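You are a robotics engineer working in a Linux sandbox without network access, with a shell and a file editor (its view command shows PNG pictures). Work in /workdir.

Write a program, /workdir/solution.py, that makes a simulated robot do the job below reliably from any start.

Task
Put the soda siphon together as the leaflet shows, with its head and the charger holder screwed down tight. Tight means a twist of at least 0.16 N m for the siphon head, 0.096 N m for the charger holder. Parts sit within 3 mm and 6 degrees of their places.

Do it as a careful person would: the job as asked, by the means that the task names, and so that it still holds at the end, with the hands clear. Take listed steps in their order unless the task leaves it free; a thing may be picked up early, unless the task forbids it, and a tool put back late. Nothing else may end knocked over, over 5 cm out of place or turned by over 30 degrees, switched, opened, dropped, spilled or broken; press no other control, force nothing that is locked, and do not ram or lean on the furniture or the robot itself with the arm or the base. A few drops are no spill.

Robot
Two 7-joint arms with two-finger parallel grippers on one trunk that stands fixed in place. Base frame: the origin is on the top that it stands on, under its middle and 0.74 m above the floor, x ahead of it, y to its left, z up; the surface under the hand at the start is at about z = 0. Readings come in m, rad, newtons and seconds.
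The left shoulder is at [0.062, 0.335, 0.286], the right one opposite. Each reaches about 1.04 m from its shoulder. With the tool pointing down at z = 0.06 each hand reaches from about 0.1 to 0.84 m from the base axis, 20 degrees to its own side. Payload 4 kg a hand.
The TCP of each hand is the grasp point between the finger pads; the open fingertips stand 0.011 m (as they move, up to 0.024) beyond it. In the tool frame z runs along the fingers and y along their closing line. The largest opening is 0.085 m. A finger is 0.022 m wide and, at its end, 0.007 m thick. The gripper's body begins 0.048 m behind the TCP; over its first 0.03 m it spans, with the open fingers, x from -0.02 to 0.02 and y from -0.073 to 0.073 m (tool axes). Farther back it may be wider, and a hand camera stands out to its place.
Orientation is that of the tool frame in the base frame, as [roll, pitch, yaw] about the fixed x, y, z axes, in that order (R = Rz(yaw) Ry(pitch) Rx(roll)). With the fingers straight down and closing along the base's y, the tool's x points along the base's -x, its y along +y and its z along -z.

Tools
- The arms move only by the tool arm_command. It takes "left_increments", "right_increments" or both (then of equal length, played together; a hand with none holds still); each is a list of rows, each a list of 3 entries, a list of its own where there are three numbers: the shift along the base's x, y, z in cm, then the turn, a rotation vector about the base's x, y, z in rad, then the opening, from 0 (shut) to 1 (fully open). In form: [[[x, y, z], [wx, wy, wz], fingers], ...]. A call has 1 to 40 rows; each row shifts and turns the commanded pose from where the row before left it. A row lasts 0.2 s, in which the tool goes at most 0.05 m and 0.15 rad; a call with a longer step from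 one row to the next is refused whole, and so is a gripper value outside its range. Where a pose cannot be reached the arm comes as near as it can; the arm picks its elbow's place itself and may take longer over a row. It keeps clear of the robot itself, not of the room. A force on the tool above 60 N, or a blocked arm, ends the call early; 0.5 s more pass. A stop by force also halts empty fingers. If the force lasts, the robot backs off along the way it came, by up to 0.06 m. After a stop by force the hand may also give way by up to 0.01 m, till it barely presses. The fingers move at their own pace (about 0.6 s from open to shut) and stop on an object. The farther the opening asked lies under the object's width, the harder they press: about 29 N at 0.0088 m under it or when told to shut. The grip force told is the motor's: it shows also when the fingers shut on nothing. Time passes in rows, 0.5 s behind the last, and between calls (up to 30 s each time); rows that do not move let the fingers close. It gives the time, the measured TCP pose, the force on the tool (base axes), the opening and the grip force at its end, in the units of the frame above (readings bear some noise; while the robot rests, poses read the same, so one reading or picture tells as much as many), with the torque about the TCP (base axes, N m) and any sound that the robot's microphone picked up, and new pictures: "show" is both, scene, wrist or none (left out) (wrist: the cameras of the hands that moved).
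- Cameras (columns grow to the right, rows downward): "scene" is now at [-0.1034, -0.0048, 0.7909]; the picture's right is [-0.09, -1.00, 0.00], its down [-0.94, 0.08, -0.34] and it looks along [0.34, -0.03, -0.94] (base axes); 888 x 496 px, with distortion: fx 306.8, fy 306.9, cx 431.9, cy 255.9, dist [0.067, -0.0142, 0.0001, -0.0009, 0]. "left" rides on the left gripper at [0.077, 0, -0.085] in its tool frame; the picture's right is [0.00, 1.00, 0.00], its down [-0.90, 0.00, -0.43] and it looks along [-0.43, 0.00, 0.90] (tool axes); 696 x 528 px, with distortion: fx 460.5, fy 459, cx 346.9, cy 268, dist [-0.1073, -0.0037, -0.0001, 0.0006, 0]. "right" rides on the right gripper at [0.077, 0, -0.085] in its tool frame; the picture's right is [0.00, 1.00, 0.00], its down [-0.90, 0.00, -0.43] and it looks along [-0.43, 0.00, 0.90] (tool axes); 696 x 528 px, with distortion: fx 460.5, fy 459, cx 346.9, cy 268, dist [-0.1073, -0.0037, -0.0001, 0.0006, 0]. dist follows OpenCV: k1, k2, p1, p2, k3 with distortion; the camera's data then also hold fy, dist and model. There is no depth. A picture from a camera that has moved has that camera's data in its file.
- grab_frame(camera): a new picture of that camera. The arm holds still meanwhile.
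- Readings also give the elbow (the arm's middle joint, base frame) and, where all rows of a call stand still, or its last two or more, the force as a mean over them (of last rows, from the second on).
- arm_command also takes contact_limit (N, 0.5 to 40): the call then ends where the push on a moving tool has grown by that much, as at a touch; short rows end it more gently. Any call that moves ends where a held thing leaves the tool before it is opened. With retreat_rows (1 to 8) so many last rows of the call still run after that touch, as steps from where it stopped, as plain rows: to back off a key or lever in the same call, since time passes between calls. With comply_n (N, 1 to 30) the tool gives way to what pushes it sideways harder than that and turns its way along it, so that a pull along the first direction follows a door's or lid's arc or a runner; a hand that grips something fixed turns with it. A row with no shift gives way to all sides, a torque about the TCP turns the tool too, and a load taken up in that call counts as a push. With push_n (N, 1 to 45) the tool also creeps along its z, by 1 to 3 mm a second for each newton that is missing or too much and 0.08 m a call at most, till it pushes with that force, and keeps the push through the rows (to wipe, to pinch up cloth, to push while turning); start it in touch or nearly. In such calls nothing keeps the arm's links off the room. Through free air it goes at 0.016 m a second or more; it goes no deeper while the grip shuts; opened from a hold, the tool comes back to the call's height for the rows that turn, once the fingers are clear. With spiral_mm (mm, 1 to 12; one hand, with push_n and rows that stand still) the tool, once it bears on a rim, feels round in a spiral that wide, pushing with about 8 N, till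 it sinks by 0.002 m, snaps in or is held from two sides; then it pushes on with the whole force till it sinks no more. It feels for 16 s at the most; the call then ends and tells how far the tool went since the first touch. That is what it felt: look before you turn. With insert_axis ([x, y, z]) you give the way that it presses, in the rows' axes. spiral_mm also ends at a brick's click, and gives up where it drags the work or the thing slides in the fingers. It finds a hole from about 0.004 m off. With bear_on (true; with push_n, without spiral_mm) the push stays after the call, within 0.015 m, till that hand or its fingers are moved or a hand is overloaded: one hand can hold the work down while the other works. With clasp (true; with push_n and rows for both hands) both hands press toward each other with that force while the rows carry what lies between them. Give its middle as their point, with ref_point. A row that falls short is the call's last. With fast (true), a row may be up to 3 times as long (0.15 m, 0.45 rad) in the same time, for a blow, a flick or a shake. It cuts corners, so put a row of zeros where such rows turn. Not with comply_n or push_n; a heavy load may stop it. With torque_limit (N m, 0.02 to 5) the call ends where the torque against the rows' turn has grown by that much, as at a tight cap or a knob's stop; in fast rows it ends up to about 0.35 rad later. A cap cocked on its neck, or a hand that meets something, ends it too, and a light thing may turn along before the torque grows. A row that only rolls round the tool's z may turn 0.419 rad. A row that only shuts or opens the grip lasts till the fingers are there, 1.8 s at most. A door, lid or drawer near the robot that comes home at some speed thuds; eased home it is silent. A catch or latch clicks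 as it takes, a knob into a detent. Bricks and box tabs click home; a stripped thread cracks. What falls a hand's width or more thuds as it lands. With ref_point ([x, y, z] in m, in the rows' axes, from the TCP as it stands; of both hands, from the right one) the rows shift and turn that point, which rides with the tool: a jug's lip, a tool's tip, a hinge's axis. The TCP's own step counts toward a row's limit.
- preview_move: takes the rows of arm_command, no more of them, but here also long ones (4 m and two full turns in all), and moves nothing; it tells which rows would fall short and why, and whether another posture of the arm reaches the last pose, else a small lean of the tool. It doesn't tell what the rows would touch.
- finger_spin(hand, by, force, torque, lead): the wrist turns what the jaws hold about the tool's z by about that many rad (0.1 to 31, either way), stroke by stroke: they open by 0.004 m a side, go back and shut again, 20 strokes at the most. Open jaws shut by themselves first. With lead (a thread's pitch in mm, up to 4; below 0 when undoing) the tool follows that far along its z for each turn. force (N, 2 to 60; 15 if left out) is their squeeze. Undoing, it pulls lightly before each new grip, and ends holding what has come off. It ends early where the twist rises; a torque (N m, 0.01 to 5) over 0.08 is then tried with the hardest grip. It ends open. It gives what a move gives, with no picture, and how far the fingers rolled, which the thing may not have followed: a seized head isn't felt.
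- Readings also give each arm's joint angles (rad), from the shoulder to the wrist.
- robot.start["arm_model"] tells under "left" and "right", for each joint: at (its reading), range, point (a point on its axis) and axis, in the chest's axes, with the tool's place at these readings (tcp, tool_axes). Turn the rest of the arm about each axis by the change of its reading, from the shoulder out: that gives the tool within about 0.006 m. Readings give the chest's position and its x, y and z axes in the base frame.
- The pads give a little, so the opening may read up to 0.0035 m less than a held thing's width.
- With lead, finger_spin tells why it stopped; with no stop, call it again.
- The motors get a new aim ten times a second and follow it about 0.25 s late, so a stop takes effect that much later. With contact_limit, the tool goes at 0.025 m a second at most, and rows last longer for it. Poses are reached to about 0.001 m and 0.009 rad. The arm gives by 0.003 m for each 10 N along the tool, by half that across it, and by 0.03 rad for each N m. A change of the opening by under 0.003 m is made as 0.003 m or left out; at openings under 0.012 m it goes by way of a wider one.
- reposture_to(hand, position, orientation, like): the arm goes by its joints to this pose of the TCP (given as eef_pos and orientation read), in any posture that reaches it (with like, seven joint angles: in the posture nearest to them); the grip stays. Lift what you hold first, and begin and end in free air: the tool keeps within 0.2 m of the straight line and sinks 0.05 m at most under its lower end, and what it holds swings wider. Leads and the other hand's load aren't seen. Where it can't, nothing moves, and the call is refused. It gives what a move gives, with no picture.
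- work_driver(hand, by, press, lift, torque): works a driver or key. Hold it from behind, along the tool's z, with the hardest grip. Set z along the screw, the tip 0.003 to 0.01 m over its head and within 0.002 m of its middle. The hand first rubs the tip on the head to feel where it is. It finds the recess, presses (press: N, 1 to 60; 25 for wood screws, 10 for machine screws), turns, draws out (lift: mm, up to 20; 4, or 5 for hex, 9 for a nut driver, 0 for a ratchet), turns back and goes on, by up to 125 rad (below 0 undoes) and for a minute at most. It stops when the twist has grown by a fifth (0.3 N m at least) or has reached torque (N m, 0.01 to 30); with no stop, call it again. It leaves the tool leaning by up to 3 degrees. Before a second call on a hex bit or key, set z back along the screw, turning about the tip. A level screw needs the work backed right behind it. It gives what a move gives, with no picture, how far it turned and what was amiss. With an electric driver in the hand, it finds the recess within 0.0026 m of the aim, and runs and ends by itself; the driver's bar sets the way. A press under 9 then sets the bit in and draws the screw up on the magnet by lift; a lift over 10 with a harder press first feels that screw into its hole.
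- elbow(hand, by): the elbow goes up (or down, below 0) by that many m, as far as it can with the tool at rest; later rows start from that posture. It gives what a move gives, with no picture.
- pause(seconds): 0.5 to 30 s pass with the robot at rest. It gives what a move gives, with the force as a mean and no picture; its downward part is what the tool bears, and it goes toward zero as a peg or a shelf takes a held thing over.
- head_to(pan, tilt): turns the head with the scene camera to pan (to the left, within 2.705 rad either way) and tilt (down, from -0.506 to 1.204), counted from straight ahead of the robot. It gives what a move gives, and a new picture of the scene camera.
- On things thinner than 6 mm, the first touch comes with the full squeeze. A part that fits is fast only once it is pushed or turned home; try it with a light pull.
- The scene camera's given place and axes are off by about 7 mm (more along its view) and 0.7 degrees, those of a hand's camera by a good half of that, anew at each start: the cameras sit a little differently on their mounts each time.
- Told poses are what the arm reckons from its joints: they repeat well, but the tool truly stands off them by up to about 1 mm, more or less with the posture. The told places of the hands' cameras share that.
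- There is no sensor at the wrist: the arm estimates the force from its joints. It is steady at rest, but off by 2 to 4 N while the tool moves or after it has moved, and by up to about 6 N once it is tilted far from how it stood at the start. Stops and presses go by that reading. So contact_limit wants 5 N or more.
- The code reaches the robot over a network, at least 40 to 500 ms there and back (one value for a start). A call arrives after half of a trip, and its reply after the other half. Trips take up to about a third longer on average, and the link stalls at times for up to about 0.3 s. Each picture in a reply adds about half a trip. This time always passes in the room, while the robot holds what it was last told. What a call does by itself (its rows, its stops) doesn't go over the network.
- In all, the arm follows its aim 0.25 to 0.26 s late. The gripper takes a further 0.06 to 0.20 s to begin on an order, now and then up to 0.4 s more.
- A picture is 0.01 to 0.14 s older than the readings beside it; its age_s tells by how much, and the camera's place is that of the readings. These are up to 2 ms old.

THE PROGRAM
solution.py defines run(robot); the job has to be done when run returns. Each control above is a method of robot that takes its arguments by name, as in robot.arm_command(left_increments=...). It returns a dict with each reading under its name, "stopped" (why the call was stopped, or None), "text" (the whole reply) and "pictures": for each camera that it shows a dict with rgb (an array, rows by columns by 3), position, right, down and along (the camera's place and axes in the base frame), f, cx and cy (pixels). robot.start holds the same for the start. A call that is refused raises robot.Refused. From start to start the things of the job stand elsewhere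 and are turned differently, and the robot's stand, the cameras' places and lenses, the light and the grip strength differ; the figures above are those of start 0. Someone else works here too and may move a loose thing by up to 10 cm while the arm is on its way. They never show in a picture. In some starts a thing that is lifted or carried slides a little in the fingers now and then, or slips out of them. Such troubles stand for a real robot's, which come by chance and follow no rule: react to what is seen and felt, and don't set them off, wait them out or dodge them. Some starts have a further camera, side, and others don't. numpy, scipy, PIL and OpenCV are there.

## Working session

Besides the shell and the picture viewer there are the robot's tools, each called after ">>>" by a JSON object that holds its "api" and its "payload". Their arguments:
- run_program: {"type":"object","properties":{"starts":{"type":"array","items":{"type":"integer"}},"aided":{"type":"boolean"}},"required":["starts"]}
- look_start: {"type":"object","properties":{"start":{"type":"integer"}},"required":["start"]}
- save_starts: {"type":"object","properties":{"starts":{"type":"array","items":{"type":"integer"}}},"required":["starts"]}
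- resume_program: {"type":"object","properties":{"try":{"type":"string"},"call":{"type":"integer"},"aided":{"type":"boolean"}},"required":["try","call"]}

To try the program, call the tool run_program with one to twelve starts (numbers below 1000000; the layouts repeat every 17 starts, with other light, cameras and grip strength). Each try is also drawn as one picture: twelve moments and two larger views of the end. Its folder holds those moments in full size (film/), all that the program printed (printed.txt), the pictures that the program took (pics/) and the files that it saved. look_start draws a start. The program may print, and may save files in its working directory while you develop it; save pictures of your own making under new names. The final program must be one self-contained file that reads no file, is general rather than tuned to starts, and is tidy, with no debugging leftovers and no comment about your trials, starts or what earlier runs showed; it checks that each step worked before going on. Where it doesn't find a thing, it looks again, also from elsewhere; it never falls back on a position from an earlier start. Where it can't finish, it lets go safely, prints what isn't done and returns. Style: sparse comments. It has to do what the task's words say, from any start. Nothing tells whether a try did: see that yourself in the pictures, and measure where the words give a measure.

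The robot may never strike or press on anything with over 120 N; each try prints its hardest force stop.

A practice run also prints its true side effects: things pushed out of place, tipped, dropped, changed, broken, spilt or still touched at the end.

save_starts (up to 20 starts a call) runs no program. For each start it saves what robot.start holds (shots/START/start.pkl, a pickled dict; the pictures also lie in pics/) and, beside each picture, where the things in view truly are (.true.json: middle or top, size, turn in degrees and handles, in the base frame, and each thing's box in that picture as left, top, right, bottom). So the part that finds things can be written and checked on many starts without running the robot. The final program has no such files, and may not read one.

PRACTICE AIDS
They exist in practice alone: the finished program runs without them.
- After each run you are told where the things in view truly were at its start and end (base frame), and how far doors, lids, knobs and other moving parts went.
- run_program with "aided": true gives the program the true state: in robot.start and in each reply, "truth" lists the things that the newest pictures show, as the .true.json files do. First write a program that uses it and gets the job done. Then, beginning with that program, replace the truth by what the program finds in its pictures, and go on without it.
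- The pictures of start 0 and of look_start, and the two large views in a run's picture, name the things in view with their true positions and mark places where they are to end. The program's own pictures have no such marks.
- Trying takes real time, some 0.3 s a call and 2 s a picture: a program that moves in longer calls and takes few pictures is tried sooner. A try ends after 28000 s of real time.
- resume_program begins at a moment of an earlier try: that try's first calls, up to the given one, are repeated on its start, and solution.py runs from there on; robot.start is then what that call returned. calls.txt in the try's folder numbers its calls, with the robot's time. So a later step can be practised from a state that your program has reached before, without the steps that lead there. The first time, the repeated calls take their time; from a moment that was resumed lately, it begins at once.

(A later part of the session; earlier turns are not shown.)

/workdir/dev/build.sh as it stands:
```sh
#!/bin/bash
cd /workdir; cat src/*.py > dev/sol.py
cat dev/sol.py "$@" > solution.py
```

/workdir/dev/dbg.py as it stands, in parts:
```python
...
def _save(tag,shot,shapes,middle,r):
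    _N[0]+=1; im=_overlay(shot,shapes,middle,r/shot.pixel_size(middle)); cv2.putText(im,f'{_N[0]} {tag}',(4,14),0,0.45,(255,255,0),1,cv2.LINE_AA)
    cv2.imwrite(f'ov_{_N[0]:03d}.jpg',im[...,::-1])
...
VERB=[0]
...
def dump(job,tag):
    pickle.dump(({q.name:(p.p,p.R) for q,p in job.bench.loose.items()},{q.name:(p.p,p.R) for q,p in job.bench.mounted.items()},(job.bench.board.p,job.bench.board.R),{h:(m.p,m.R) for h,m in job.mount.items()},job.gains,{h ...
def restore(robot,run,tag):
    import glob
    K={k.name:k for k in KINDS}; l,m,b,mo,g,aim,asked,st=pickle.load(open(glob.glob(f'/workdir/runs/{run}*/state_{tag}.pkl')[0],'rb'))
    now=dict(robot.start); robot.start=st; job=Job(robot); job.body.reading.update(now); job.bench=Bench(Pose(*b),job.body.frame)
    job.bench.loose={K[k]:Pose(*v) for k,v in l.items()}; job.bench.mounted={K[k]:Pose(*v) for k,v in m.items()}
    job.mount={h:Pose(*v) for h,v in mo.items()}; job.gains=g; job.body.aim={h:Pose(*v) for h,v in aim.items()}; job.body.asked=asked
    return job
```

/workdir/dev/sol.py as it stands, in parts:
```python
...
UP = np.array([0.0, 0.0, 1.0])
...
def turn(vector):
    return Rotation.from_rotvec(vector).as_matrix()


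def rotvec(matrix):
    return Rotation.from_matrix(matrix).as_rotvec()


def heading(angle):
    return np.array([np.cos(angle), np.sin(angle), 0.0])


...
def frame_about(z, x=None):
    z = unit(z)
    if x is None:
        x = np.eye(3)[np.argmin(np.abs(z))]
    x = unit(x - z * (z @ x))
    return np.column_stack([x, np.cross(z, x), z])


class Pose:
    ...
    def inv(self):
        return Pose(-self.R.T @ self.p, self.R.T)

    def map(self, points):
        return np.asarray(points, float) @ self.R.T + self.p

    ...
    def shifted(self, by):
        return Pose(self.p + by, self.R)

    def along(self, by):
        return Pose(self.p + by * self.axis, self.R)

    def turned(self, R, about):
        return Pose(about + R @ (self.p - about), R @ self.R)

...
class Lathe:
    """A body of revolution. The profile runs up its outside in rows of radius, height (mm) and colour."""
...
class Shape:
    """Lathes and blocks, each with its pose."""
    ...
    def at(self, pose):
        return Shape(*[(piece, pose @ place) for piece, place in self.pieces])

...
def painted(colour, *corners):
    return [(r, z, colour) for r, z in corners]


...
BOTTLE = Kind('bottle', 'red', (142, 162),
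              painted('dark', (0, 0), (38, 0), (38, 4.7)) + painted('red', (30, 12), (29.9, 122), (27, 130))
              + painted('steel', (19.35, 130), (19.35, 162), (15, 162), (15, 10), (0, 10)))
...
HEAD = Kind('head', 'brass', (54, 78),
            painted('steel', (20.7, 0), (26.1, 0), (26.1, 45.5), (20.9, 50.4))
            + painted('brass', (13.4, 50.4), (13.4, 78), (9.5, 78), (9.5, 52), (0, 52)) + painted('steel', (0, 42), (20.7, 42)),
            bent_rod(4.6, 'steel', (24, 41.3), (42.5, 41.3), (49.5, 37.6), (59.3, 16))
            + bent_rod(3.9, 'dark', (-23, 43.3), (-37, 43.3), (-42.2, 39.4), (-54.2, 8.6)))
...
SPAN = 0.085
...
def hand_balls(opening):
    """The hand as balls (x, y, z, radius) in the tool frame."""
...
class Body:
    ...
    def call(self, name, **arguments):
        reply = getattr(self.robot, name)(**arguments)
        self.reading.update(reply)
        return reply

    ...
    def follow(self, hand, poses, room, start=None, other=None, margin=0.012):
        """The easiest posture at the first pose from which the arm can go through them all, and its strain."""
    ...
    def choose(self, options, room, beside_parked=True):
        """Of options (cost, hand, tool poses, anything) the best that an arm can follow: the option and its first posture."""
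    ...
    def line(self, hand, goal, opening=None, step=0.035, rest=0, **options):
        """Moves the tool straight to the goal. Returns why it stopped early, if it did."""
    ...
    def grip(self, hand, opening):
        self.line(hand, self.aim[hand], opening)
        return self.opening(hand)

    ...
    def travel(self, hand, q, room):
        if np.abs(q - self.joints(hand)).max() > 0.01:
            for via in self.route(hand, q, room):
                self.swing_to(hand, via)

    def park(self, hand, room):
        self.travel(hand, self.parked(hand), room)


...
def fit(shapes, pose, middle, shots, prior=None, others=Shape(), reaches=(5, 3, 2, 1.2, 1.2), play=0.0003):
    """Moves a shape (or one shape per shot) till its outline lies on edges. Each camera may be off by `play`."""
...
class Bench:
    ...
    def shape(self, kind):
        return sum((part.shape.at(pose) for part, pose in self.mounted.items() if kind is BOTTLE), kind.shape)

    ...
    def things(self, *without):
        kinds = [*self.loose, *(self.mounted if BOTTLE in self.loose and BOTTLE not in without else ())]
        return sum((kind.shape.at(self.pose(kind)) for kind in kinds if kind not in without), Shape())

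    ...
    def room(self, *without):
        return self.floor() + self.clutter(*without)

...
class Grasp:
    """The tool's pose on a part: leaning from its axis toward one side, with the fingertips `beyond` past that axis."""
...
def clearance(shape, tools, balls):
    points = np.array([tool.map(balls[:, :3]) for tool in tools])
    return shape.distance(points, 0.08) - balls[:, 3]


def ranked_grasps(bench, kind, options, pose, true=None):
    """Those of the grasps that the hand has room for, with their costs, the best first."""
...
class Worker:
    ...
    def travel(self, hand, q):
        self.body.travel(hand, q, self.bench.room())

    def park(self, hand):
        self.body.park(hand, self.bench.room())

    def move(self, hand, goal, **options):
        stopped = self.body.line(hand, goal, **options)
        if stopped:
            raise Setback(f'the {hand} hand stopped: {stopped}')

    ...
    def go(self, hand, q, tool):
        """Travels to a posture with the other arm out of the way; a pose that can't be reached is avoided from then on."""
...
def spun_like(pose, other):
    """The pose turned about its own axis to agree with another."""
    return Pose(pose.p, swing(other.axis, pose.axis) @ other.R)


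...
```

View /workdir/runs/013_start10/film.png

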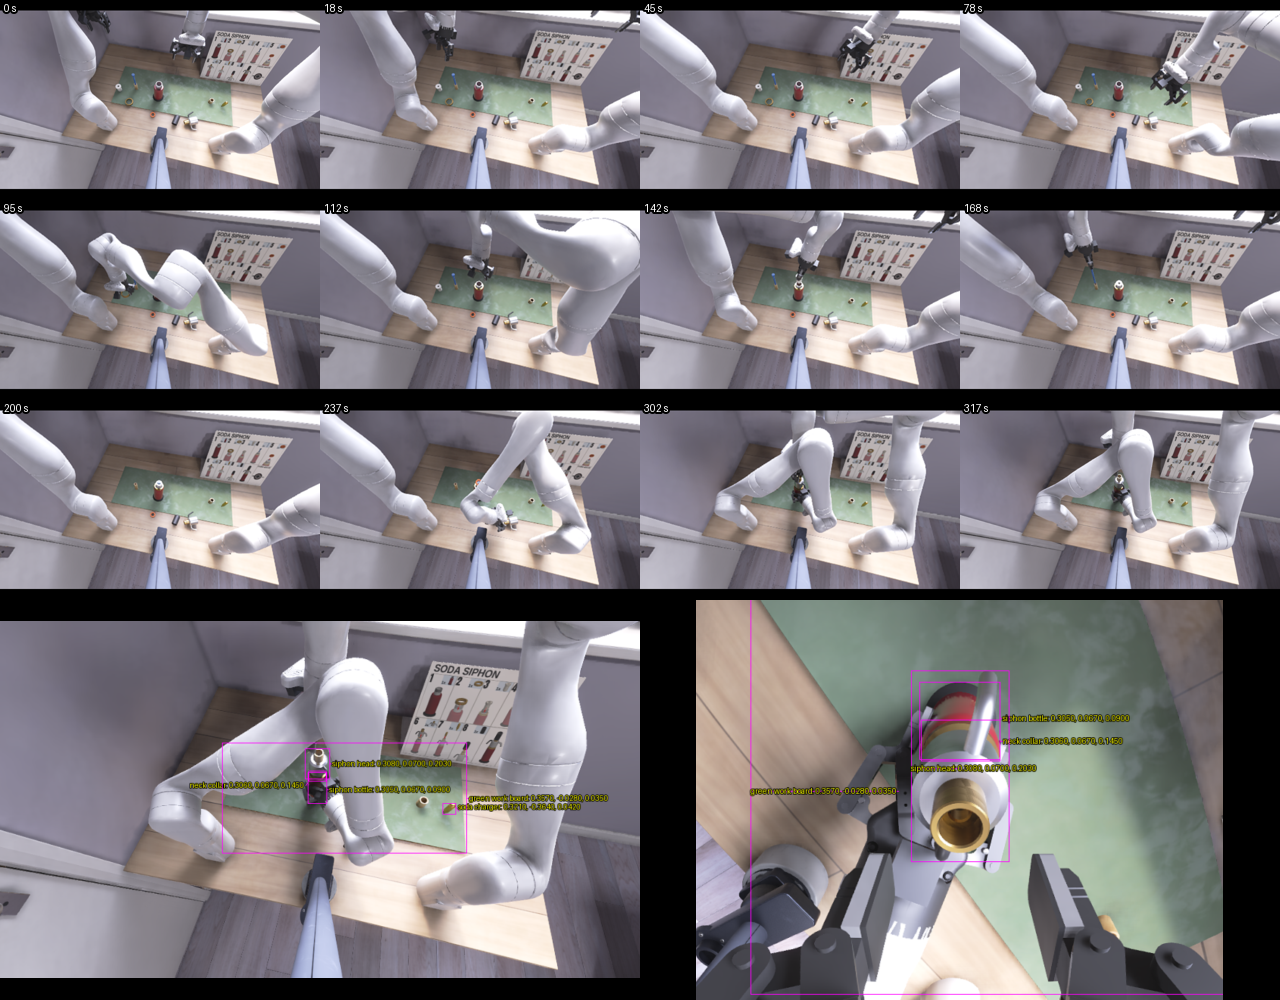

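```bash
cd /workdir && cat > dev/x3.py <<'EOF'

def truth(job,names=('siphon head','siphon bottle','rubber seal','soda charger','charger holder'),r=None):
    r=r or job.body.robot.grab_frame(camera='scene')
    t=r.get('truth') or []
    print('TRUTH',[(x['name'][7:],x['centre'],x['yaw'],x['tilt'],x['foot_top_z']) for x in t if x['name'] in names])
SWEEP=Shape(Lathe(painted('dark',(0,146),(59,146),(65,154),(65,205),(0,205))))
def brief(r,h):
    print({k:v for k,v in r.items() if k not in('text','pictures','truth') and (k.startswith(h) and 'joint' not in k and 'elbow' not in k or not k.startswith(('left','right','chest','head')))})
def run(robot):
    job=restore(robot,'012_start10','head'); b=job.body; bench=job.bench; VERB[0]=1
    job.park('right')
    pose=bench.loose[BOTTLE]
    opts=[Grasp(BOTTLE,s,np.radians(l),0.008,0.025,(z-0.0125,z+0.0125)) for s in np.radians(np.arange(0,360,15)) for l in (70,75,80,85,90,-85,-90) for z in (0.06,0.07,0.08,0.09,0.1,0.108)]
    cl=clearance(SWEEP,[g.tool for g in opts],hand_balls(0.06)).min(axis=1)
    opts=[g for g,c in zip(opts,cl) if c>0.008]
    ranked=ranked_grasps(bench,BOTTLE,opts,pose)
    print(len(ranked),{(round(np.degrees(g.lean)),round(g.tool.p[2],3)) for c,g in ranked})
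    option,q=b.choose([(c,'left',g.way(pose),g) for c,g in ranked],bench.room())
    _,hand,way,g=option; print(np.degrees([g.side,g.lean]),q)
    b.grip(hand,SPAN)
    job.go(hand,q,way[0]); job.move(hand,way[1]); job.move(hand,way[2],step=0.01,contact_limit=8)
    b.grip(hand,0.05)
    job.held[hand]=BOTTLE,g,way[2].inv()@pose
    pose=bench.pose(HEAD)
    opts=[Grasp(HEAD,s,0,0,0.02) for s in np.radians(np.arange(0,360,15))]
    best=[]
    for g in opts:
        w=g.way(pose); q,c=b.follow('right',w,bench.room()); best.append((c+ (0 if q is None else abs(q[6]+0.5)),q,w,g))
    c,q,w,g=min(best,key=lambda e:e[0]); print(c,q)
    job.travel('right',q); job.move('right',w[1],opening=g.opening)
    shot=job.shot('right')
    f=fit(HEAD.shape,pose,np.array([0,0,0.07]),[shot],lambda p:np.r_[(p.p-pose.p)/0.001,rotvec(p.R@pose.R.T)/[0.02,0.02,0.1]],bench.things(HEAD))
    print(f.support,f.pose.p-pose.p); _save('head',shot,[HEAD.shape.at(f.pose)],f.pose.map([0,0,0.05]),0.07)
    top=f.pose.map([0,0,0.068])
    up=spun_like(Pose(top-0.068*UP,np.eye(3)),pose)
    job.move('right',g.way(up)[2].shifted(0.004*UP),step=0.01,contact_limit=8)
    dump(job,'ready'); truth(job)
    for i in range(6):
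        r=b.call('finger_spin',hand='right',by=3.14,force=15,torque=0.25,lead=3.0); brief(r,'right'); b.aim['right']=b.pose('right'); truth(job)
        if r['stopped']: break
    b.line('right',b.aim['right'].along(-0.05),opening=0.05)
    shot=job.shot('right'); dump(job,'spun')
EOF
dev/build.sh dev/dbg.py dev/x3.py
```

```text
(no output)
```

>>> {"api": "resume_program", "payload": {"try": "012_start10", "call": 168, "aided": true}}

```text
start 10: the program ran to its end; ended at 413 s after 26 calls; force stops 0; side effects: siphon bottle is still touched; picture: runs/014_start10/film.png
truly, at the start (base frame, m): siphon bottle middle [0.305, 0.067, 0.09], turned 149.0 degrees; neck collar middle [0.223, 0.251, 0.015], turned -27.0 degrees; level sleeve middle [0.302, 0.343, 0.034], turned 28.0 degrees; riser tube middle [0.337, 0.232, 0.091], turned -90.0 degrees; rubber seal middle [0.168, 0.076, 0.005], turned -65.0 degrees; soda charger middle [0.321, -0.364, 0.042], turned 127.0 degrees; siphon head middle [0.164, -0.165, 0.025], turned -155.0 degrees; charger holder middle [0.161, -0.077, 0.018], turned -14.0 degrees; green work board middle [0.357, -0.028, 0.035], turned -90.0 degrees
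truly, at the end (base frame, m): siphon bottle middle [0.305, 0.068, 0.09], turned 150.0 degrees; neck collar middle [0.305, 0.067, 0.145], turned -49.0 degrees; siphon head middle [0.307, 0.071, 0.194], turned 66.0 degrees; charger holder middle [0.161, -0.077, 0.018], turned -14.0 degrees; green work board middle [0.357, -0.028, 0.035], turned -90.0 degrees
161, -0.077, 0.018], -14.0, 90, [0.0, 0.036])]
{'stopped': None, 'clock': 351.0, 'right_eef_pos': [0.3051, 0.0676, 0.2426], 'right_orientation': [3.142, 0.002, -2.663], 'right_contact_force': [0.0, 0.0, 0.5], 'right_mean force': [-0.01, -0.22, 0.6], 'right_moment': [-0.14, 0.1, 0.01], 'right_opening': 0.0416, 'right_finger_force': 0.1, 'fingers rolled': 3.142, 'strokes': 2}
TRUTH [('bottle', [0.305, 0.068, 0.09], 150.0, 0, [0.009, 0.171]), ('arger', [0.321, -0.364, 0.042], 127.0, 0, [0.009, 0.074]), ('head', [0.303, 0.065, 0.199], -124.0, 0, [0.16, 0.238]), (' holder', [0.161, -0.077, 0.018], -14.0, 90, [0.0, 0.036])]
{'stopped': None, 'clock': 371.1, 'right_eef_pos': [0.3052, 0.0671, 0.2412], 'right_orientation': [3.14, 0.005, -2.663], 'right_contact_force': [0.9, -0.9, 2.0], 'right_mean force': [0.95, -0.82, 2.02], 'right_moment': [0.05, 0.15, 0.06], 'right_opening': 0.0416, 'right_finger_force': 0.1, 'fingers rolled': 3.142, 'strokes': 2}
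TRUTH [('bottle', [0.305, 0.068, 0.09], 150.0, 0, [0.009, 0.171]), ('arger', [0.321, -0.364, 0.042], 127.0, 0, [0.009, 0.074]), ('head', [0.307, 0.07, 0.197], 56.0, 0, [0.158, 0.236]), (' holder', [0.161, -0.077, 0.018], -14.0, 90, [0.0, 0.036])]
{'stopped': None, 'clock': 391.0, 'right_eef_pos': [0.3055, 0.0676, 0.2395], 'right_orientation': [3.14, 0.007, -2.667], 'right_contact_force': [0.9, -0.4, 0.3], 'right_mean force': [0.75, -0.32, 0.45], 'right_moment': [-0.02, 0.09, 0.07], 'right_opening': 0.0416, 'right_finger_force': 0.0, 'fingers rolled': 3.142, 'strokes': 2}
TRUTH [('bottle', [0.305, 0.068, 0.09], 150.0, 0, [0.009, 0.171]), ('arger', [0.321, -0.364, 0.042], 127.0, 0, [0.009, 0.074]), ('head', [0.303, 0.065, 0.196], -124.0, 0, [0.157, 0.235]), (' holder', [0.161, -0.077, 0.018], -14.0, 90, [0.0, 0.036])]
{'stopped': None, 'clock': 411.1, 'right_eef_pos': [0.306, 0.0678, 0.2384], 'right_orientation': [-3.141, 0.005, -2.665], 'right_contact_force': [-0.2, 0.0, 0.2], 'right_mean force': [-0.01, -0.19, 0.39], 'right_moment': [-0.02, -0.03, 0.06], 'right_opening': 0.0412, 'right_finger_force': 0.1, 'fingers rolled': 3.142, 'strokes': 2}
TRUTH [('bottle', [0.305, 0.068, 0.09], 150.0, 0, [0.009, 0.171]), ('arger', [0.321, -0.364, 0.042], 127.0, 0, [0.009, 0.074]), ('head', [0.307, 0.071, 0.194], 66.0, 0, [0.155, 0.233]), (' holder', [0.161, -0.077, 0.018], -14.0, 90, [0.0, 0.036])]
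      line r err [-0.16  0.59  0.4 ] [ 1.8 -1.3  0. ] None F [1.  0.  1.1] M [-0.07, 0.14, 0.08] w 0.0504 0.0 t 412.7
DUMP spun 412.7
```

```bash
cd /workdir && cat runs/014_start10/printed.txt | cut -c1-420; tail -22 runs/014_start10/calls.txt
```

```text
67 {(-90, np.float64(0.108)), (85, np.float64(0.11)), (-85, np.float64(0.072)), (80, np.float64(0.103)), (-85, np.float64(0.092)), (-85, np.float64(0.11)), (-90, np.float64(0.08)), (-90, np.float64(0.1)), (-85, np.float64(0.102)), (80, np.float64(0.093))}
[60. 80.] [-0.027  0.964  0.004  1.726 -0.824  1.709 -0.331]
      line l err [-0.23 -0.16 -0.07] [-2.6 -0.9 -3.9] None F [ 0.3  0.9 -0.9] M [-0.09, -0.02, -0.21] w 0.0853 0.1 t 276.5
      line l err [-0.18 -0.74 -0.12] [ 1.5  2.9 -5.5] None F [-1.2  3.2 -0.5] M [0.05, 0.17, 0.12] w 0.0853 0.0 t 286.6
      line l err [-0.71 -0.65  0.21] [ 3.1  1.8 -3.5] None F [-1.3  1.9 -1.8] M [-0.06, 0.25, 0.05] w 0.0853 0.0 t 289.3
      line l err [-0.41 -0.25  0.21] [ 2.9  1.5 -2.5] None F [-1.5  2.6 -1.6] M [-0.11, 0.27, 0.13] w 0.0588 21.0 t 290.7
0.8027528749531363 [ 1.022  0.373 -0.001  1.213  0.008  1.555 -0.549]
      line r err [ 0.   -0.44  0.39] [-4.3  0.4  3.5] None F [ 1.4 -1.5  0.8] M [0.13, 0.14, 0.05] w 0.0473 0.0 t 296.8
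0.6119766955905377 [-0.001 -0.001 -0.   ]
      line r err [ 0.2  -0.18 -0.21] [-1.8 -4.3  3.6] None F [ 1.5 -0.2  1.3] M [-0.06, 0.2, 0.08] w 0.0473 0.0 t 299.8
DUMP ready 299.8
TRUTH [('bottle', [0.305, 0.068, 0.09], 150.0, 0, [0.009, 0.171]), ('arger', [0.321, -0.364, 0.042], 127.0, 0, [0.009, 0.074]), ('head', [0.307, 0.07, 0.203], 55.0, 0, [0.164, 0.242]), (' holder', [0.161, -0.077, 0.018], -14.0, 90, [0.0, 0.036])]
{'stopped': None, 'clock': 311.2, 'right_eef_pos': [0.3059, 0.0674, 0.2455], 'right_orientation': [3.141, -0.002, -2.664], 'right_contact_force': [1.5, 0.1, 0.4], 'right_mean force': [1.55, 0.07, -0.1], 'right_moment': [-0.1, 0.24, -0.02], 'right_opening': 0.0416, 'right_finger_force': 0.0, 'fingers rolled': 3.142, 'strokes': 2}
TRUTH [('bottle', [0.305, 0.067, 0.09], 150.0, 0, [0.009, 0.171]), ('arger', [0.321, -0.364, 0.042], 127.0, 0, [0.009, 0.074]), ('head', [0.303, 0.065, 0.202], -125.0, 0, [0.163, 0.241]), (' holder', [0.161, -0.077, 0.018], -14.0, 90, [0.0, 0.036])]
{'stopped': None, 'clock': 331.1, 'right_eef_pos': [0.3059, 0.0679, 0.2441], 'right_orientation': [3.14, 0.002, -2.663], 'right_contact_force': [0.1, -0.7, 1.7], 'right_mean force': [0.31, -0.96, 0.75], 'right_moment': [-0.04, 0.02, -0.08], 'right_opening': 0.0416, 'right_finger_force': 0.0, 'fingers rolled': 3.142, 'strokes': 2}
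TRUTH [('bottle', [0.305, 0.068, 0.09], 150.0, 0, [0.009, 0.171]), ('arger', [0.321, -0.364, 0.042], 127.0, 0, [0.009, 0.074]), ('head', [0.307, 0.07, 0.2], 55.0, 0, [0.161, 0.239]), (' holder', [0.161, -0.077, 0.018], -14.0, 90, [0.0, 0.036])]
{'stopped': None, 'clock': 351.0, 'right_eef_pos': [0.3051, 0.0676, 0.2426], 'right_orientation': [3.142, 0.002, -2.663], 'right_contact_force': [0.0, 0.0, 0.5], 'right_mean force': [-0.01, -0.22, 0.6], 'right_moment': [-0.14, 0.1, 0.01], 'right_opening': 0.0416, 'right_finger_force': 0.1, 'fingers rolled': 3.142, 'strokes': 2}
TRUTH [('bottle', [0.305, 0.068, 0.09], 150.0, 0, [0.009, 0.171]), ('arger', [0.321, -0.364, 0.042], 127.0, 0, [0.009, 0.074]), ('head', [0.303, 0.065, 0.199], -124.0, 0, [0.16, 0.238]), (' holder', [0.161, -0.077, 0.018], -14.0, 90, [0.0, 0.036])]
{'stopped': None, 'clock': 371.1, 'right_eef_pos': [0.3052, 0.0671, 0.2412], 'right_orientation': [3.14, 0.005, -2.663], 'right_contact_force': [0.9, -0.9, 2.0], 'right_mean force': [0.95, -0.82, 2.02], 'right_moment': [0.05, 0.15, 0.06], 'right_opening': 0.0416, 'right_finger_force': 0.1, 'fingers rolled': 3.142, 'strokes': 2}
TRUTH [('bottle', [0.305, 0.068, 0.09], 150.0, 0, [0.009, 0.171]), ('arger', [0.321, -0.364, 0.042], 127.0, 0, [0.009, 0.074]), ('head', [0.307, 0.07, 0.197], 56.0, 0, [0.158, 0.236]), (' holder', [0.161, -0.077, 0.018], -14.0, 90, [0.0, 0.036])]
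{'stopped': None, 'clock': 391.0, 'right_eef_pos': [0.3055, 0.0676, 0.2395], 'right_orientation': [3.14, 0.007, -2.667], 'right_contact_force': [0.9, -0.4, 0.3], 'right_mean force': [0.75, -0.32, 0.45], 'right_moment': [-0.02, 0.09, 0.07], 'right_opening': 0.0416, 'right_finger_force': 0.0, 'fingers rolled': 3.142, 'strokes': 2}
TRUTH [('bottle', [0.305, 0.068, 0.09], 150.0, 0, [0.009, 0.171]), ('arger', [0.321, -0.364, 0.042], 127.0, 0, [0.009, 0.074]), ('head', [0.303, 0.065, 0.196], -124.0, 0, [0.157, 0.235]), (' holder', [0.161, -0.077, 0.018], -14.0, 90, [0.0, 0.036])]
{'stopped': None, 'clock': 411.1, 'right_eef_pos': [0.306, 0.0678, 0.2384], 'right_orientation': [-3.141, 0.005, -2.665], 'right_contact_force': [-0.2, 0.0, 0.2], 'right_mean force': [-0.01, -0.19, 0.39], 'right_moment': [-0.02, -0.03, 0.06], 'right_opening': 0.0412, 'right_finger_force': 0.1, 'fingers rolled': 3.142, 'strokes': 2}
TRUTH [('bottle', [0.305, 0.068, 0.09], 150.0, 0, [0.009, 0.171]), ('arger', [0.321, -0.364, 0.042], 127.0, 0, [0.009, 0.074]), ('head', [0.307, 0.071, 0.194], 66.0, 0, [0.155, 0.233]), (' holder', [0.161, -0.077, 0.018], -14.0, 90, [0.0, 0.036])]
      line r err [-0.16  0.59  0.4 ] [ 1.8 -1.3  0. ] None F [1.  0.  1.1] M [-0.07, 0.14, 0.08] w 0.0504 0.0 t 412.7
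DUMP spun 412.7
173 286.6 s arm_command
174 289.3 s arm_command
175 290.7 s arm_command
176 295.6 s reposture_to
177 296.8 s arm_command
178 297.0 s grab_frame
179 299.8 s arm_command
180 300.1 s grab_frame
181 311.2 s finger_spin
182 311.5 s grab_frame
183 331.1 s finger_spin
184 331.4 s grab_frame
185 351.0 s finger_spin
186 351.2 s grab_frame
187 371.1 s finger_spin
188 371.4 s grab_frame
189 391.0 s finger_spin
190 391.2 s grab_frame
191 411.1 s finger_spin
192 411.4 s grab_frame
193 412.7 s arm_command
194 412.9 s grab_frame
```

```bash
cd /workdir && cat > dev/xl.py <<'EOF'

def truth(job,names=('siphon head','siphon bottle','rubber seal','soda charger','charger holder'),r=None,cam='scene'):
    r=r or job.body.robot.grab_frame(camera=cam)
    t=r.get('truth') or []
    print('TRUTH',[(x['name'][7:],x['centre'],x['yaw'],x['tilt'],x['foot_top_z']) for x in t if x['name'] in names])
def brief(r,h):
    print({k.replace(h+'_',''):v for k,v in r.items() if k not in('text','pictures','truth') and (k.startswith(h) and 'joint' not in k and 'elbow' not in k and 'mean' not in k or not k.startswith(('left','right','chest','head')))})
EOF
cat > dev/x4.py <<'EOF'
def run(robot):
    job=restore(robot,'014_start10','ready'); b=job.body; bench=job.bench; VERB[0]=1
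    for i in range(2):
        r=b.call('finger_spin',hand='right',by=1.5,force=30,torque=0.25,lead=3.0); brief(r,'right'); b.aim['right']=b.pose('right'); truth(job,('siphon head','siphon bottle'))
    b.grip('right',0.015)
    for i in range(6):
        g=b.aim['right']; g=g.turned(turn(0.01*g.axis),g.p); b.line('right',g,rest=2); print(b.reading['left_moment'],b.reading['right_orientation'])
    truth(job,('siphon head','siphon bottle'))
EOF
dev/build.sh dev/dbg.py dev/xl.py dev/x4.py
```

```text
(no output)
```

>>> {"api": "resume_program", "payload": {"try": "014_start10", "call": 192, "aided": true}}

```text
start 10: the program ran to its end; ended at 454 s after 12 calls; force stops 0; side effects: siphon bottle is still touched; siphon head is still touched; picture: runs/015_start10/film.png
truly, at the start (base frame, m): siphon bottle middle [0.305, 0.067, 0.09], turned 149.0 degrees; neck collar middle [0.223, 0.251, 0.015], turned -27.0 degrees; level sleeve middle [0.302, 0.343, 0.034], turned 28.0 degrees; riser tube middle [0.337, 0.232, 0.091], turned -90.0 degrees; rubber seal middle [0.168, 0.076, 0.005], turned -65.0 degrees; soda charger middle [0.321, -0.364, 0.042], turned 127.0 degrees; siphon head middle [0.164, -0.165, 0.025], turned -155.0 degrees; charger holder middle [0.161, -0.077, 0.018], turned -14.0 degrees; green work board middle [0.357, -0.028, 0.035], turned -90.0 degrees
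truly, at the end (base frame, m): siphon bottle middle [0.305, 0.068, 0.09], turned 150.0 degrees; neck collar middle [0.305, 0.068, 0.145], turned -49.0 degrees; siphon head middle [0.307, 0.071, 0.194], turned 56.0 degrees; charger holder middle [0.161, -0.077, 0.018], turned -14.0 degrees; green work board middle [0.357, -0.028, 0.035], turned -90.0 degrees
{'stopped': 'the twist at the wrist rose to the torque asked for', 'clock': 430.9, 'eef_pos': [0.3057, 0.0678, 0.2381], 'orientation': [-3.141, 0.003, -1.948], 'contact_force': [0.3, 0.0, -0.1], 'moment': [-0.1, 0.09, 0.02], 'opening': 0.0407, 'finger_force': 0.1, 'fingers rolled': 0.175, 'strokes': 2}
TRUTH [('bottle', [0.305, 0.068, 0.09], 150.0, 0, [0.009, 0.171]), ('head', [0.307, 0.07, 0.194], 56.0, 0, [0.155, 0.233])]
{'stopped': 'the twist at the wrist rose to the torque asked for', 'clock': 443.2, 'eef_pos': [0.3057, 0.0679, 0.2379], 'orientation': [-3.142, 0.004, -1.97], 'contact_force': [1.2, 0.4, 1.1], 'moment': [-0.11, 0.15, 0.04], 'opening': 0.0412, 'finger_force': 0.0, 'fingers rolled': 0.017, 'strokes': 2}
TRUTH [('bottle', [0.305, 0.068, 0.09], 151.0, 0, [0.009, 0.171]), ('head', [0.307, 0.071, 0.194], 56.0, 0, [0.155, 0.233])]
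      line r err [0.  0.1 0. ] [-0.9  0.4  1. ] None F [1.2 0.6 1.4] M [-0.13, 0.11, 0.01] w 0.0265 25.0 t 445.0
      line r err [0. 0. 0.] [-0. -0.  6.] None F [1.  0.8 1.5] M [-0.21, 0.11, 0.09] w 0.0265 24.8 t 446.4
[-0.14, 0.44, 0.08] [-3.142, 0.004, -1.974]
      line r err [0.  0.1 0. ] [0.1 0.1 5. ] None F [1.  0.6 1.4] M [-0.16, 0.03, 0.4] w 0.0265 24.6 t 447.7
[-0.19, 0.21, -0.62] [3.141, 0.004, -1.985]
      line r err [0.  0.1 0.1] [-0.9 -1.9  5. ] None F [0.4 1.  1.1] M [-0.25, 0.04, 0.23] w 0.0265 24.7 t 449.1
[-0.13, 0.45, -0.04] [-3.14, 0.004, -1.995]
      line r err [0.  0.1 0.1] [-1.8 -1.5  4. ] None F [0.9 0.1 1.3] M [-0.05, 0.13, 0.35] w 0.0265 25.1 t 450.5
[-0.42, 0.19, -0.12] [-3.14, 0.003, -2.006]
      line r err [0.  0.1 0.2] [-1.8 -1.6  4. ] None F [ 1.1 -0.1  0.6] M [-0.08, 0.11, 0.42] w 0.0269 24.4 t 451.9
[-0.31, 0.16, -0.57] [-3.14, 0.003, -2.016]
      line r err [0.  0.1 0.2] [-2.8 -1.1  2. ] None F [0.5 0.  1. ] M [-0.11, -0.04, 0.28] w 0.0269 24.8 t 453.2
[-0.01, 0.45, -0.25] [-3.14, 0.002, -2.028]
TRUTH [('bottle', [0.305, 0.068, 0.09], 150.0, 0, [0.009, 0.171]), ('head', [0.307, 0.071, 0.194], 56.0, 0, [0.155, 0.233])]
```

```bash
cd /workdir && cat runs/015_start10/printed.txt | cut -c1-320
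```

```text
{'stopped': 'the twist at the wrist rose to the torque asked for', 'clock': 430.9, 'eef_pos': [0.3057, 0.0678, 0.2381], 'orientation': [-3.141, 0.003, -1.948], 'contact_force': [0.3, 0.0, -0.1], 'moment': [-0.1, 0.09, 0.02], 'opening': 0.0407, 'finger_force': 0.1, 'fingers rolled': 0.175, 'strokes': 2}
TRUTH [('bottle', [0.305, 0.068, 0.09], 150.0, 0, [0.009, 0.171]), ('head', [0.307, 0.07, 0.194], 56.0, 0, [0.155, 0.233])]
{'stopped': 'the twist at the wrist rose to the torque asked for', 'clock': 443.2, 'eef_pos': [0.3057, 0.0679, 0.2379], 'orientation': [-3.142, 0.004, -1.97], 'contact_force': [1.2, 0.4, 1.1], 'moment': [-0.11, 0.15, 0.04], 'opening': 0.0412, 'finger_force': 0.0, 'fingers rolled': 0.017, 'strokes': 2}
TRUTH [('bottle', [0.305, 0.068, 0.09], 151.0, 0, [0.009, 0.171]), ('head', [0.307, 0.071, 0.194], 56.0, 0, [0.155, 0.233])]
      line r err [0.  0.1 0. ] [-0.9  0.4  1. ] None F [1.2 0.6 1.4] M [-0.13, 0.11, 0.01] w 0.0265 25.0 t 445.0
      line r err [0. 0. 0.] [-0. -0.  6.] None F [1.  0.8 1.5] M [-0.21, 0.11, 0.09] w 0.0265 24.8 t 446.4
[-0.14, 0.44, 0.08] [-3.142, 0.004, -1.974]
      line r err [0.  0.1 0. ] [0.1 0.1 5. ] None F [1.  0.6 1.4] M [-0.16, 0.03, 0.4] w 0.0265 24.6 t 447.7
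[-0.19, 0.21, -0.62] [3.141, 0.004, -1.985]
      line r err [0.  0.1 0.1] [-0.9 -1.9  5. ] None F [0.4 1.  1.1] M [-0.25, 0.04, 0.23] w 0.0265 24.7 t 449.1
[-0.13, 0.45, -0.04] [-3.14, 0.004, -1.995]
      line r err [0.  0.1 0.1] [-1.8 -1.5  4. ] None F [0.9 0.1 1.3] M [-0.05, 0.13, 0.35] w 0.0265 25.1 t 450.5
[-0.42, 0.19, -0.12] [-3.14, 0.003, -2.006]
      line r err [0.  0.1 0.2] [-1.8 -1.6  4. ] None F [ 1.1 -0.1  0.6] M [-0.08, 0.11, 0.42] w 0.0269 24.4 t 451.9
[-0.31, 0.16, -0.57] [-3.14, 0.003, -2.016]
      line r err [0.  0.1 0.2] [-2.8 -1.1  2. ] None F [0.5 0.  1. ] M [-0.11, -0.04, 0.28] w 0.0269 24.8 t 453.2
[-0.01, 0.45, -0.25] [-3.14, 0.002, -2.028]
TRUTH [('bottle', [0.305, 0.068, 0.09], 150.0, 0, [0.009, 0.171]), ('head', [0.307, 0.071, 0.194], 56.0, 0, [0.155, 0.233])]
```

```bash
cd /workdir && cat > dev/x4.py <<'EOF'
def run(robot):
    job=restore(robot,'014_start10','ready'); b=job.body; bench=job.bench; VERB[0]=1
    for by,force,tq in ((2.0,30,0.25),(0.5,30,0.25),(1.5,30,0.06),(1.5,30,0.1),(1.5,30,0.16),(1.5,30,0.25),(1.5,30,0.35),(1.5,40,0.5),(1.5,60,0.8),(1.5,60,1.3)):
        r=b.call('finger_spin',hand='right',by=by,force=force,torque=tq,lead=3.0); print(by,force,tq,end=' '); brief(r,'right'); b.aim['right']=b.pose('right'); truth(job,('siphon head','siphon bottle'))
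EOF
dev/build.sh dev/dbg.py dev/xl.py dev/x4.py
```

```text
(no output)
```

>>> {"api": "resume_program", "payload": {"try": "014_start10", "call": 190, "aided": true}}

```text
start 10: the program ran to its end; ended at 598 s after 20 calls; force stops 0; side effects: siphon bottle is still touched; picture: runs/016_start10/film.png
truly, at the start (base frame, m): siphon bottle middle [0.305, 0.067, 0.09], turned 149.0 degrees; neck collar middle [0.223, 0.251, 0.015], turned -27.0 degrees; level sleeve middle [0.302, 0.343, 0.034], turned 28.0 degrees; riser tube middle [0.337, 0.232, 0.091], turned -90.0 degrees; rubber seal middle [0.168, 0.076, 0.005], turned -65.0 degrees; soda charger middle [0.321, -0.364, 0.042], turned 127.0 degrees; siphon head middle [0.164, -0.165, 0.025], turned -155.0 degrees; charger holder middle [0.161, -0.077, 0.018], turned -14.0 degrees; green work board middle [0.357, -0.028, 0.035], turned -90.0 degrees
truly, at the end (base frame, m): siphon bottle middle [0.306, 0.068, 0.09], turned 152.0 degrees; neck collar middle [0.306, 0.068, 0.145], turned -47.0 degrees; soda charger middle [0.321, -0.364, 0.042], turned 127.0 degrees; siphon head middle [0.308, 0.071, 0.194], turned 58.0 degrees; charger holder middle [0.161, -0.077, 0.018], turned -14.0 degrees; green work board middle [0.357, -0.028, 0.035], turned -90.0 degrees
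ad', [0.306, 0.071, 0.194], 79.0, 0, [0.155, 0.233])]
1.5 30 0.16 {'stopped': 'the twist at the wrist rose to the torque asked for', 'clock': 477.1, 'eef_pos': [0.3057, 0.0679, 0.2383], 'orientation': [-3.14, -0.004, -1.588], 'contact_force': [0.5, 1.0, 1.2], 'moment': [-0.24, 0.07, 0.01], 'opening': 0.0407, 'finger_force': 0.0, 'fingers rolled': 0.035, 'strokes': 2}
TRUTH [('bottle', [0.305, 0.068, 0.09], 151.0, 0, [0.009, 0.171]), ('head', [0.306, 0.071, 0.194], 73.0, 0, [0.155, 0.233])]
1.5 30 0.25 {'stopped': 'the twist at the wrist rose to the torque asked for', 'clock': 509.0, 'eef_pos': [0.3059, 0.0684, 0.2385], 'orientation': [3.14, -0.003, -1.923], 'contact_force': [-0.1, -0.1, 0.7], 'moment': [-0.03, -0.03, 0.04], 'opening': 0.0399, 'finger_force': 0.1, 'fingers rolled': 1.03, 'strokes': 4}
TRUTH [('bottle', [0.306, 0.068, 0.09], 152.0, 0, [0.009, 0.171]), ('head', [0.307, 0.071, 0.194], 57.0, 0, [0.155, 0.233])]
1.5 30 0.35 {'stopped': None, 'clock': 533.3, 'eef_pos': [0.3058, 0.0681, 0.2389], 'orientation': [3.138, -0.002, -2.393], 'contact_force': [-0.1, -0.8, 0.5], 'moment': [0.11, -0.08, 0.1], 'opening': 0.0407, 'finger_force': 0.1, 'fingers rolled': 1.501, 'strokes': 3}
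TRUTH [('bottle', [0.306, 0.068, 0.09], 152.0, 0, [0.009, 0.171]), ('head', [0.308, 0.071, 0.194], 57.0, 0, [0.155, 0.233])]
1.5 40 0.5 {'stopped': None, 'clock': 557.0, 'eef_pos': [0.306, 0.0677, 0.2391], 'orientation': [3.14, -0.002, -1.796], 'contact_force': [0.6, -0.8, 0.5], 'moment': [0.05, -0.01, 0.04], 'opening': 0.0403, 'finger_force': 0.2, 'fingers rolled': 1.501, 'strokes': 2}
TRUTH [('bottle', [0.306, 0.068, 0.09], 152.0, 0, [0.009, 0.171]), ('head', [0.308, 0.071, 0.194], 57.0, 0, [0.155, 0.233])]
1.5 60 0.8 {'stopped': None, 'clock': 573.8, 'eef_pos': [0.3062, 0.0683, 0.2394], 'orientation': [3.138, 0.0, -2.243], 'contact_force': [1.5, -0.1, 1.0], 'moment': [-0.13, 0.27, 0.0], 'opening': 0.0403, 'finger_force': 0.1, 'fingers rolled': 1.501, 'strokes': 2}
TRUTH [('bottle', [0.306, 0.068, 0.09], 152.0, 0, [0.009, 0.171]), ('head', [0.308, 0.071, 0.194], 58.0, 0, [0.155, 0.233])]
1.5 60 1.3 {'stopped': None, 'clock': 597.4, 'eef_pos': [0.3058, 0.0684, 0.2387], 'orientation': [3.136, 0.005, -1.648], 'contact_force': [-0.6, -0.8, 0.9], 'moment': [0.07, -0.16, 0.06], 'opening': 0.0416, 'finger_force': 0.0, 'fingers rolled': 1.501, 'strokes': 2}
TRUTH [('bottle', [0.306, 0.068, 0.09], 152.0, 0, [0.009, 0.171]), ('head', [0.308, 0.071, 0.194], 58.0, 0, [0.155, 0.233])]
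```

```bash
cd /workdir && cat runs/016_start10/printed.txt | cut -c1-340 | head -12
```

```text
2.0 30 0.25 {'stopped': None, 'clock': 413.8, 'eef_pos': [0.3052, 0.0676, 0.2385], 'orientation': [-3.138, 0.007, -2.561], 'contact_force': [-0.6, -1.1, 1.3], 'moment': [0.11, -0.05, 0.12], 'opening': 0.0416, 'finger_force': 0.1, 'fingers rolled': 2.007, 'strokes': 2}
TRUTH [('bottle', [0.305, 0.068, 0.09], 150.0, 0, [0.009, 0.171]), ('head', [0.304, 0.07, 0.195], 121.0, 0, [0.156, 0.234])]
0.5 30 0.25 {'stopped': None, 'clock': 426.7, 'eef_pos': [0.3054, 0.0679, 0.2387], 'orientation': [-3.135, 0.005, -2.103], 'contact_force': [-0.3, -0.5, 1.9], 'moment': [-0.06, 0.1, 0.04], 'opening': 0.0416, 'finger_force': 0.1, 'fingers rolled': 0.506, 'strokes': 1}
TRUTH [('bottle', [0.305, 0.068, 0.09], 150.0, 0, [0.009, 0.171]), ('head', [0.305, 0.071, 0.194], 93.0, 0, [0.155, 0.233])]
1.5 30 0.06 {'stopped': 'the twist at the wrist rose to the torque asked for', 'clock': 445.7, 'eef_pos': [0.3054, 0.0678, 0.2382], 'orientation': [-3.138, 0.005, -2.461], 'contact_force': [-0.2, 0.0, 0.6], 'moment': [0.04, -0.1, 0.04], 'opening': 0.0416, 'finger_force': 0.0, 'fingers rolled': 0.192, 'strokes': 2}
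TRUTH [('bottle', [0.305, 0.068, 0.09], 151.0, 0, [0.009, 0.171]), ('head', [0.306, 0.071, 0.194], 73.0, 0, [0.155, 0.233])]
1.5 30 0.1 {'stopped': 'the twist at the wrist rose to the torque asked for', 'clock': 464.3, 'eef_pos': [0.3056, 0.0678, 0.2384], 'orientation': [-3.14, -0.003, -1.437], 'contact_force': [0.8, -0.7, 2.0], 'moment': [0.04, 0.11, 0.18], 'opening': 0.0412, 'finger_force': 0.0, 'fingers rolled': 0.017, 'strokes': 2}
TRUTH [('bottle', [0.305, 0.068, 0.09], 151.0, 0, [0.009, 0.171]), ('head', [0.306, 0.071, 0.194], 79.0, 0, [0.155, 0.233])]
1.5 30 0.16 {'stopped': 'the twist at the wrist rose to the torque asked for', 'clock': 477.1, 'eef_pos': [0.3057, 0.0679, 0.2383], 'orientation': [-3.14, -0.004, -1.588], 'contact_force': [0.5, 1.0, 1.2], 'moment': [-0.24, 0.07, 0.01], 'opening': 0.0407, 'finger_force': 0.0, 'fingers rolled': 0.035, 'strokes': 2}
TRUTH [('bottle', [0.305, 0.068, 0.09], 151.0, 0, [0.009, 0.171]), ('head', [0.306, 0.071, 0.194], 73.0, 0, [0.155, 0.233])]
1.5 30 0.25 {'stopped': 'the twist at the wrist rose to the torque asked for', 'clock': 509.0, 'eef_pos': [0.3059, 0.0684, 0.2385], 'orientation': [3.14, -0.003, -1.923], 'contact_force': [-0.1, -0.1, 0.7], 'moment': [-0.03, -0.03, 0.04], 'opening': 0.0399, 'finger_force': 0.1, 'fingers rolled': 1.03, 'strokes': 4}
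TRUTH [('bottle', [0.306, 0.068, 0.09], 152.0, 0, [0.009, 0.171]), ('head', [0.307, 0.071, 0.194], 57.0, 0, [0.155, 0.233])]
```

```bash
cd /workdir && tail -3 runs/016_start10/calls.txt && cat > dev/x4.py <<'EOF'
def run(robot):
    job=restore(robot,'014_start10','ready'); b=job.body; bench=job.bench; VERB[0]=0
    h='right'; b.aim[h]=b.pose(h); b.grip(h,0.075)
    R=frame_about(-UP,heading(np.radians(-122)))
    b.line(h,Pose(b.aim[h].p,R)); b.line(h,Pose([0.3058,0.068,0.196],R),step=0.01,contact_limit=8)
    print(b.grip(h,0.03),b.reading['right_finger_force'])
    for i in range(12):
        g=b.aim[h]; g=g.turned(turn(0.04*g.axis),g.p); b.line(h,g,rest=2); brief(b.reading,h); print(b.reading['left_moment'], [l for l in b.reading['text'].split('\n') if 'sound' in l or 'hear' in l]); truth(job,('siphon head','siphon bottle'))
    b.grip(h,0.075); truth(job,('siphon head','siphon bottle'))
EOF
dev/build.sh dev/dbg.py dev/xl.py dev/x4.py
```

```text
208 574.0 s grab_frame
209 597.4 s finger_spin
210 597.7 s grab_frame
```

>>> {"api": "resume_program", "payload": {"try": "016_start10", "call": 210, "aided": true}}

```text
start 10: the program ran to its end; ended at 628 s after 30 calls; force stops 0; side effects: siphon bottle is still touched; picture: runs/017_start10/film.png
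truly, at the start (base frame, m): siphon bottle middle [0.305, 0.067, 0.09], turned 149.0 degrees; neck collar middle [0.223, 0.251, 0.015], turned -27.0 degrees; level sleeve middle [0.302, 0.343, 0.034], turned 28.0 degrees; riser tube middle [0.337, 0.232, 0.091], turned -90.0 degrees; rubber seal middle [0.168, 0.076, 0.005], turned -65.0 degrees; soda charger middle [0.321, -0.364, 0.042], turned 127.0 degrees; siphon head middle [0.164, -0.165, 0.025], turned -155.0 degrees; charger holder middle [0.161, -0.077, 0.018], turned -14.0 degrees; green work board middle [0.357, -0.028, 0.035], turned -90.0 degrees
truly, at the end (base frame, m): siphon bottle middle [0.306, 0.068, 0.09], turned 152.0 degrees; neck collar middle [0.306, 0.068, 0.145], turned -47.0 degrees; soda charger middle [0.321, -0.364, 0.042], turned 127.0 degrees; siphon head middle [0.307, 0.071, 0.194], turned 58.0 degrees; charger holder middle [0.161, -0.077, 0.018], turned -14.0 degrees; green work board middle [0.357, -0.028, 0.035], turned -90.0 degrees
08, 0.7134, -0.0003], [-0.0003, 0.0002, 1.0]], 'slides': [False, False, False, False, False, False, False], 'tcp': [0.3746, -0.0382, 0.0339], 'tool_axes': [[-1.0, 0.0003, -0.0003], [0.0003, 1.0, -0.0002], [0.0003, -0.0002, -1.0]]}}, 'taken': ''}
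[-0.23, 0.49, -0.36] []
TRUTH [('bottle', [0.306, 0.069, 0.09], 151.0, 0, [0.009, 0.171]), ('head', [0.308, 0.071, 0.194], 56.0, 0, [0.155, 0.233])]
{'stopped': None, 'clock': 626.1, 'eef_pos': [0.3058, 0.0685, 0.1969], 'orientation': [3.142, 0.0, -2.595], 'contact_force': [1.5, 0.4, 0.5], 'moment': [-0.12, -0.02, 0.5], 'opening': 0.0517, 'finger_force': 25.0, 'arm_model': {'left': {'at': [0.47019, 0.43284, 1.10043, 1.49592, -0.38746, 1.44723, -2.50437], 'range': [[-3.05433, 3.05433], [-2.19911, 2.19911], [-3.05433, 3.05433], [0.03491, 2.53073], [-3.05433, 3.05433], [-2.04204, 2.04204], [-3.05433, 3.05433]], 'point': [[0.06, 0.33, -0.1283], [0.0624, 0.3348, 0.0], [0.144, 0.3005, 0.191], [0.226, 0.2556, 0.3796], [0.3953, 0.3741, 0.3519], [0.4797, 0.4367, 0.339], [0.4802, 0.4366, 0.1715]], 'axis': [[0.0, 0.0, -1.0], [0.4531, 0.8915, 0.0], [0.374, -0.1901, 0.9077], [-0.516, 0.7707, 0.374], [0.7965, 0.5923, -0.1217], [-0.5969, 0.8023, -0.0012], [0.002, -0.0001, -1.0]], 'slides': [False, False, False, False, False, False, False], 'tcp': [0.4805, 0.4366, 0.0295], 'tool_axes': [[-1.0, -0.0024, -0.002], [-0.0024, 1.0, -0.0001], [0.002, -0.0001, -1.0]]}, 'right': {'at': [0.66514, 0.29461, -0.10978, 1.46904, 0.03281, 1.37968, 2.36475], 'range': [[-3.05433, 3.05433], [-2.19911, 2.19911], [-3.05433, 3.05433], [0.03491, 2.53073], [-3.05433, 3.05433], [-2.04204, 2.04204], [-3.05433, 3.05433]], 'point': [[0.06, -0.33, -0.1283], [0.0633, -0.3342, 0.0], [0.1153, -0.3015, 0.2013], [0.159, -0.2593, 0.4029], [0.3005, -0.1113, 0.3635], [0.3746, -0.0383, 0.3434], [0.3745, -0.0382, 0.1759]], 'axis': [[0.0, 0.0, 1.0], [-0.6172, 0.7868, 0.0], [-0.2285, -0.1792, -0.9569], [-0.696, 0.7174, 0.0318], [-0.7005, -0.688, 0.1899], [-0.7008, 0.7134, -0.0003], [-0.0003, 0.0002, 1.0]], 'slides': [False, False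, False, False, False, False, False], 'tcp': [0.3746, -0.0382, 0.0339], 'tool_axes': [[-1.0, 0.0003, -0.0003], [0.0003, 1.0, -0.0002], [0.0003, -0.0002, -1.0]]}}, 'taken': ''}
[-0.15, 0.44, -0.41] []
TRUTH [('bottle', [0.306, 0.069, 0.09], 151.0, 0, [0.009, 0.171]), ('head', [0.307, 0.071, 0.194], 57.0, 0, [0.155, 0.233])]
TRUTH [('bottle', [0.306, 0.068, 0.09], 152.0, 0, [0.009, 0.171]), ('head', [0.308, 0.071, 0.194], 58.0, 0, [0.155, 0.233])]
```

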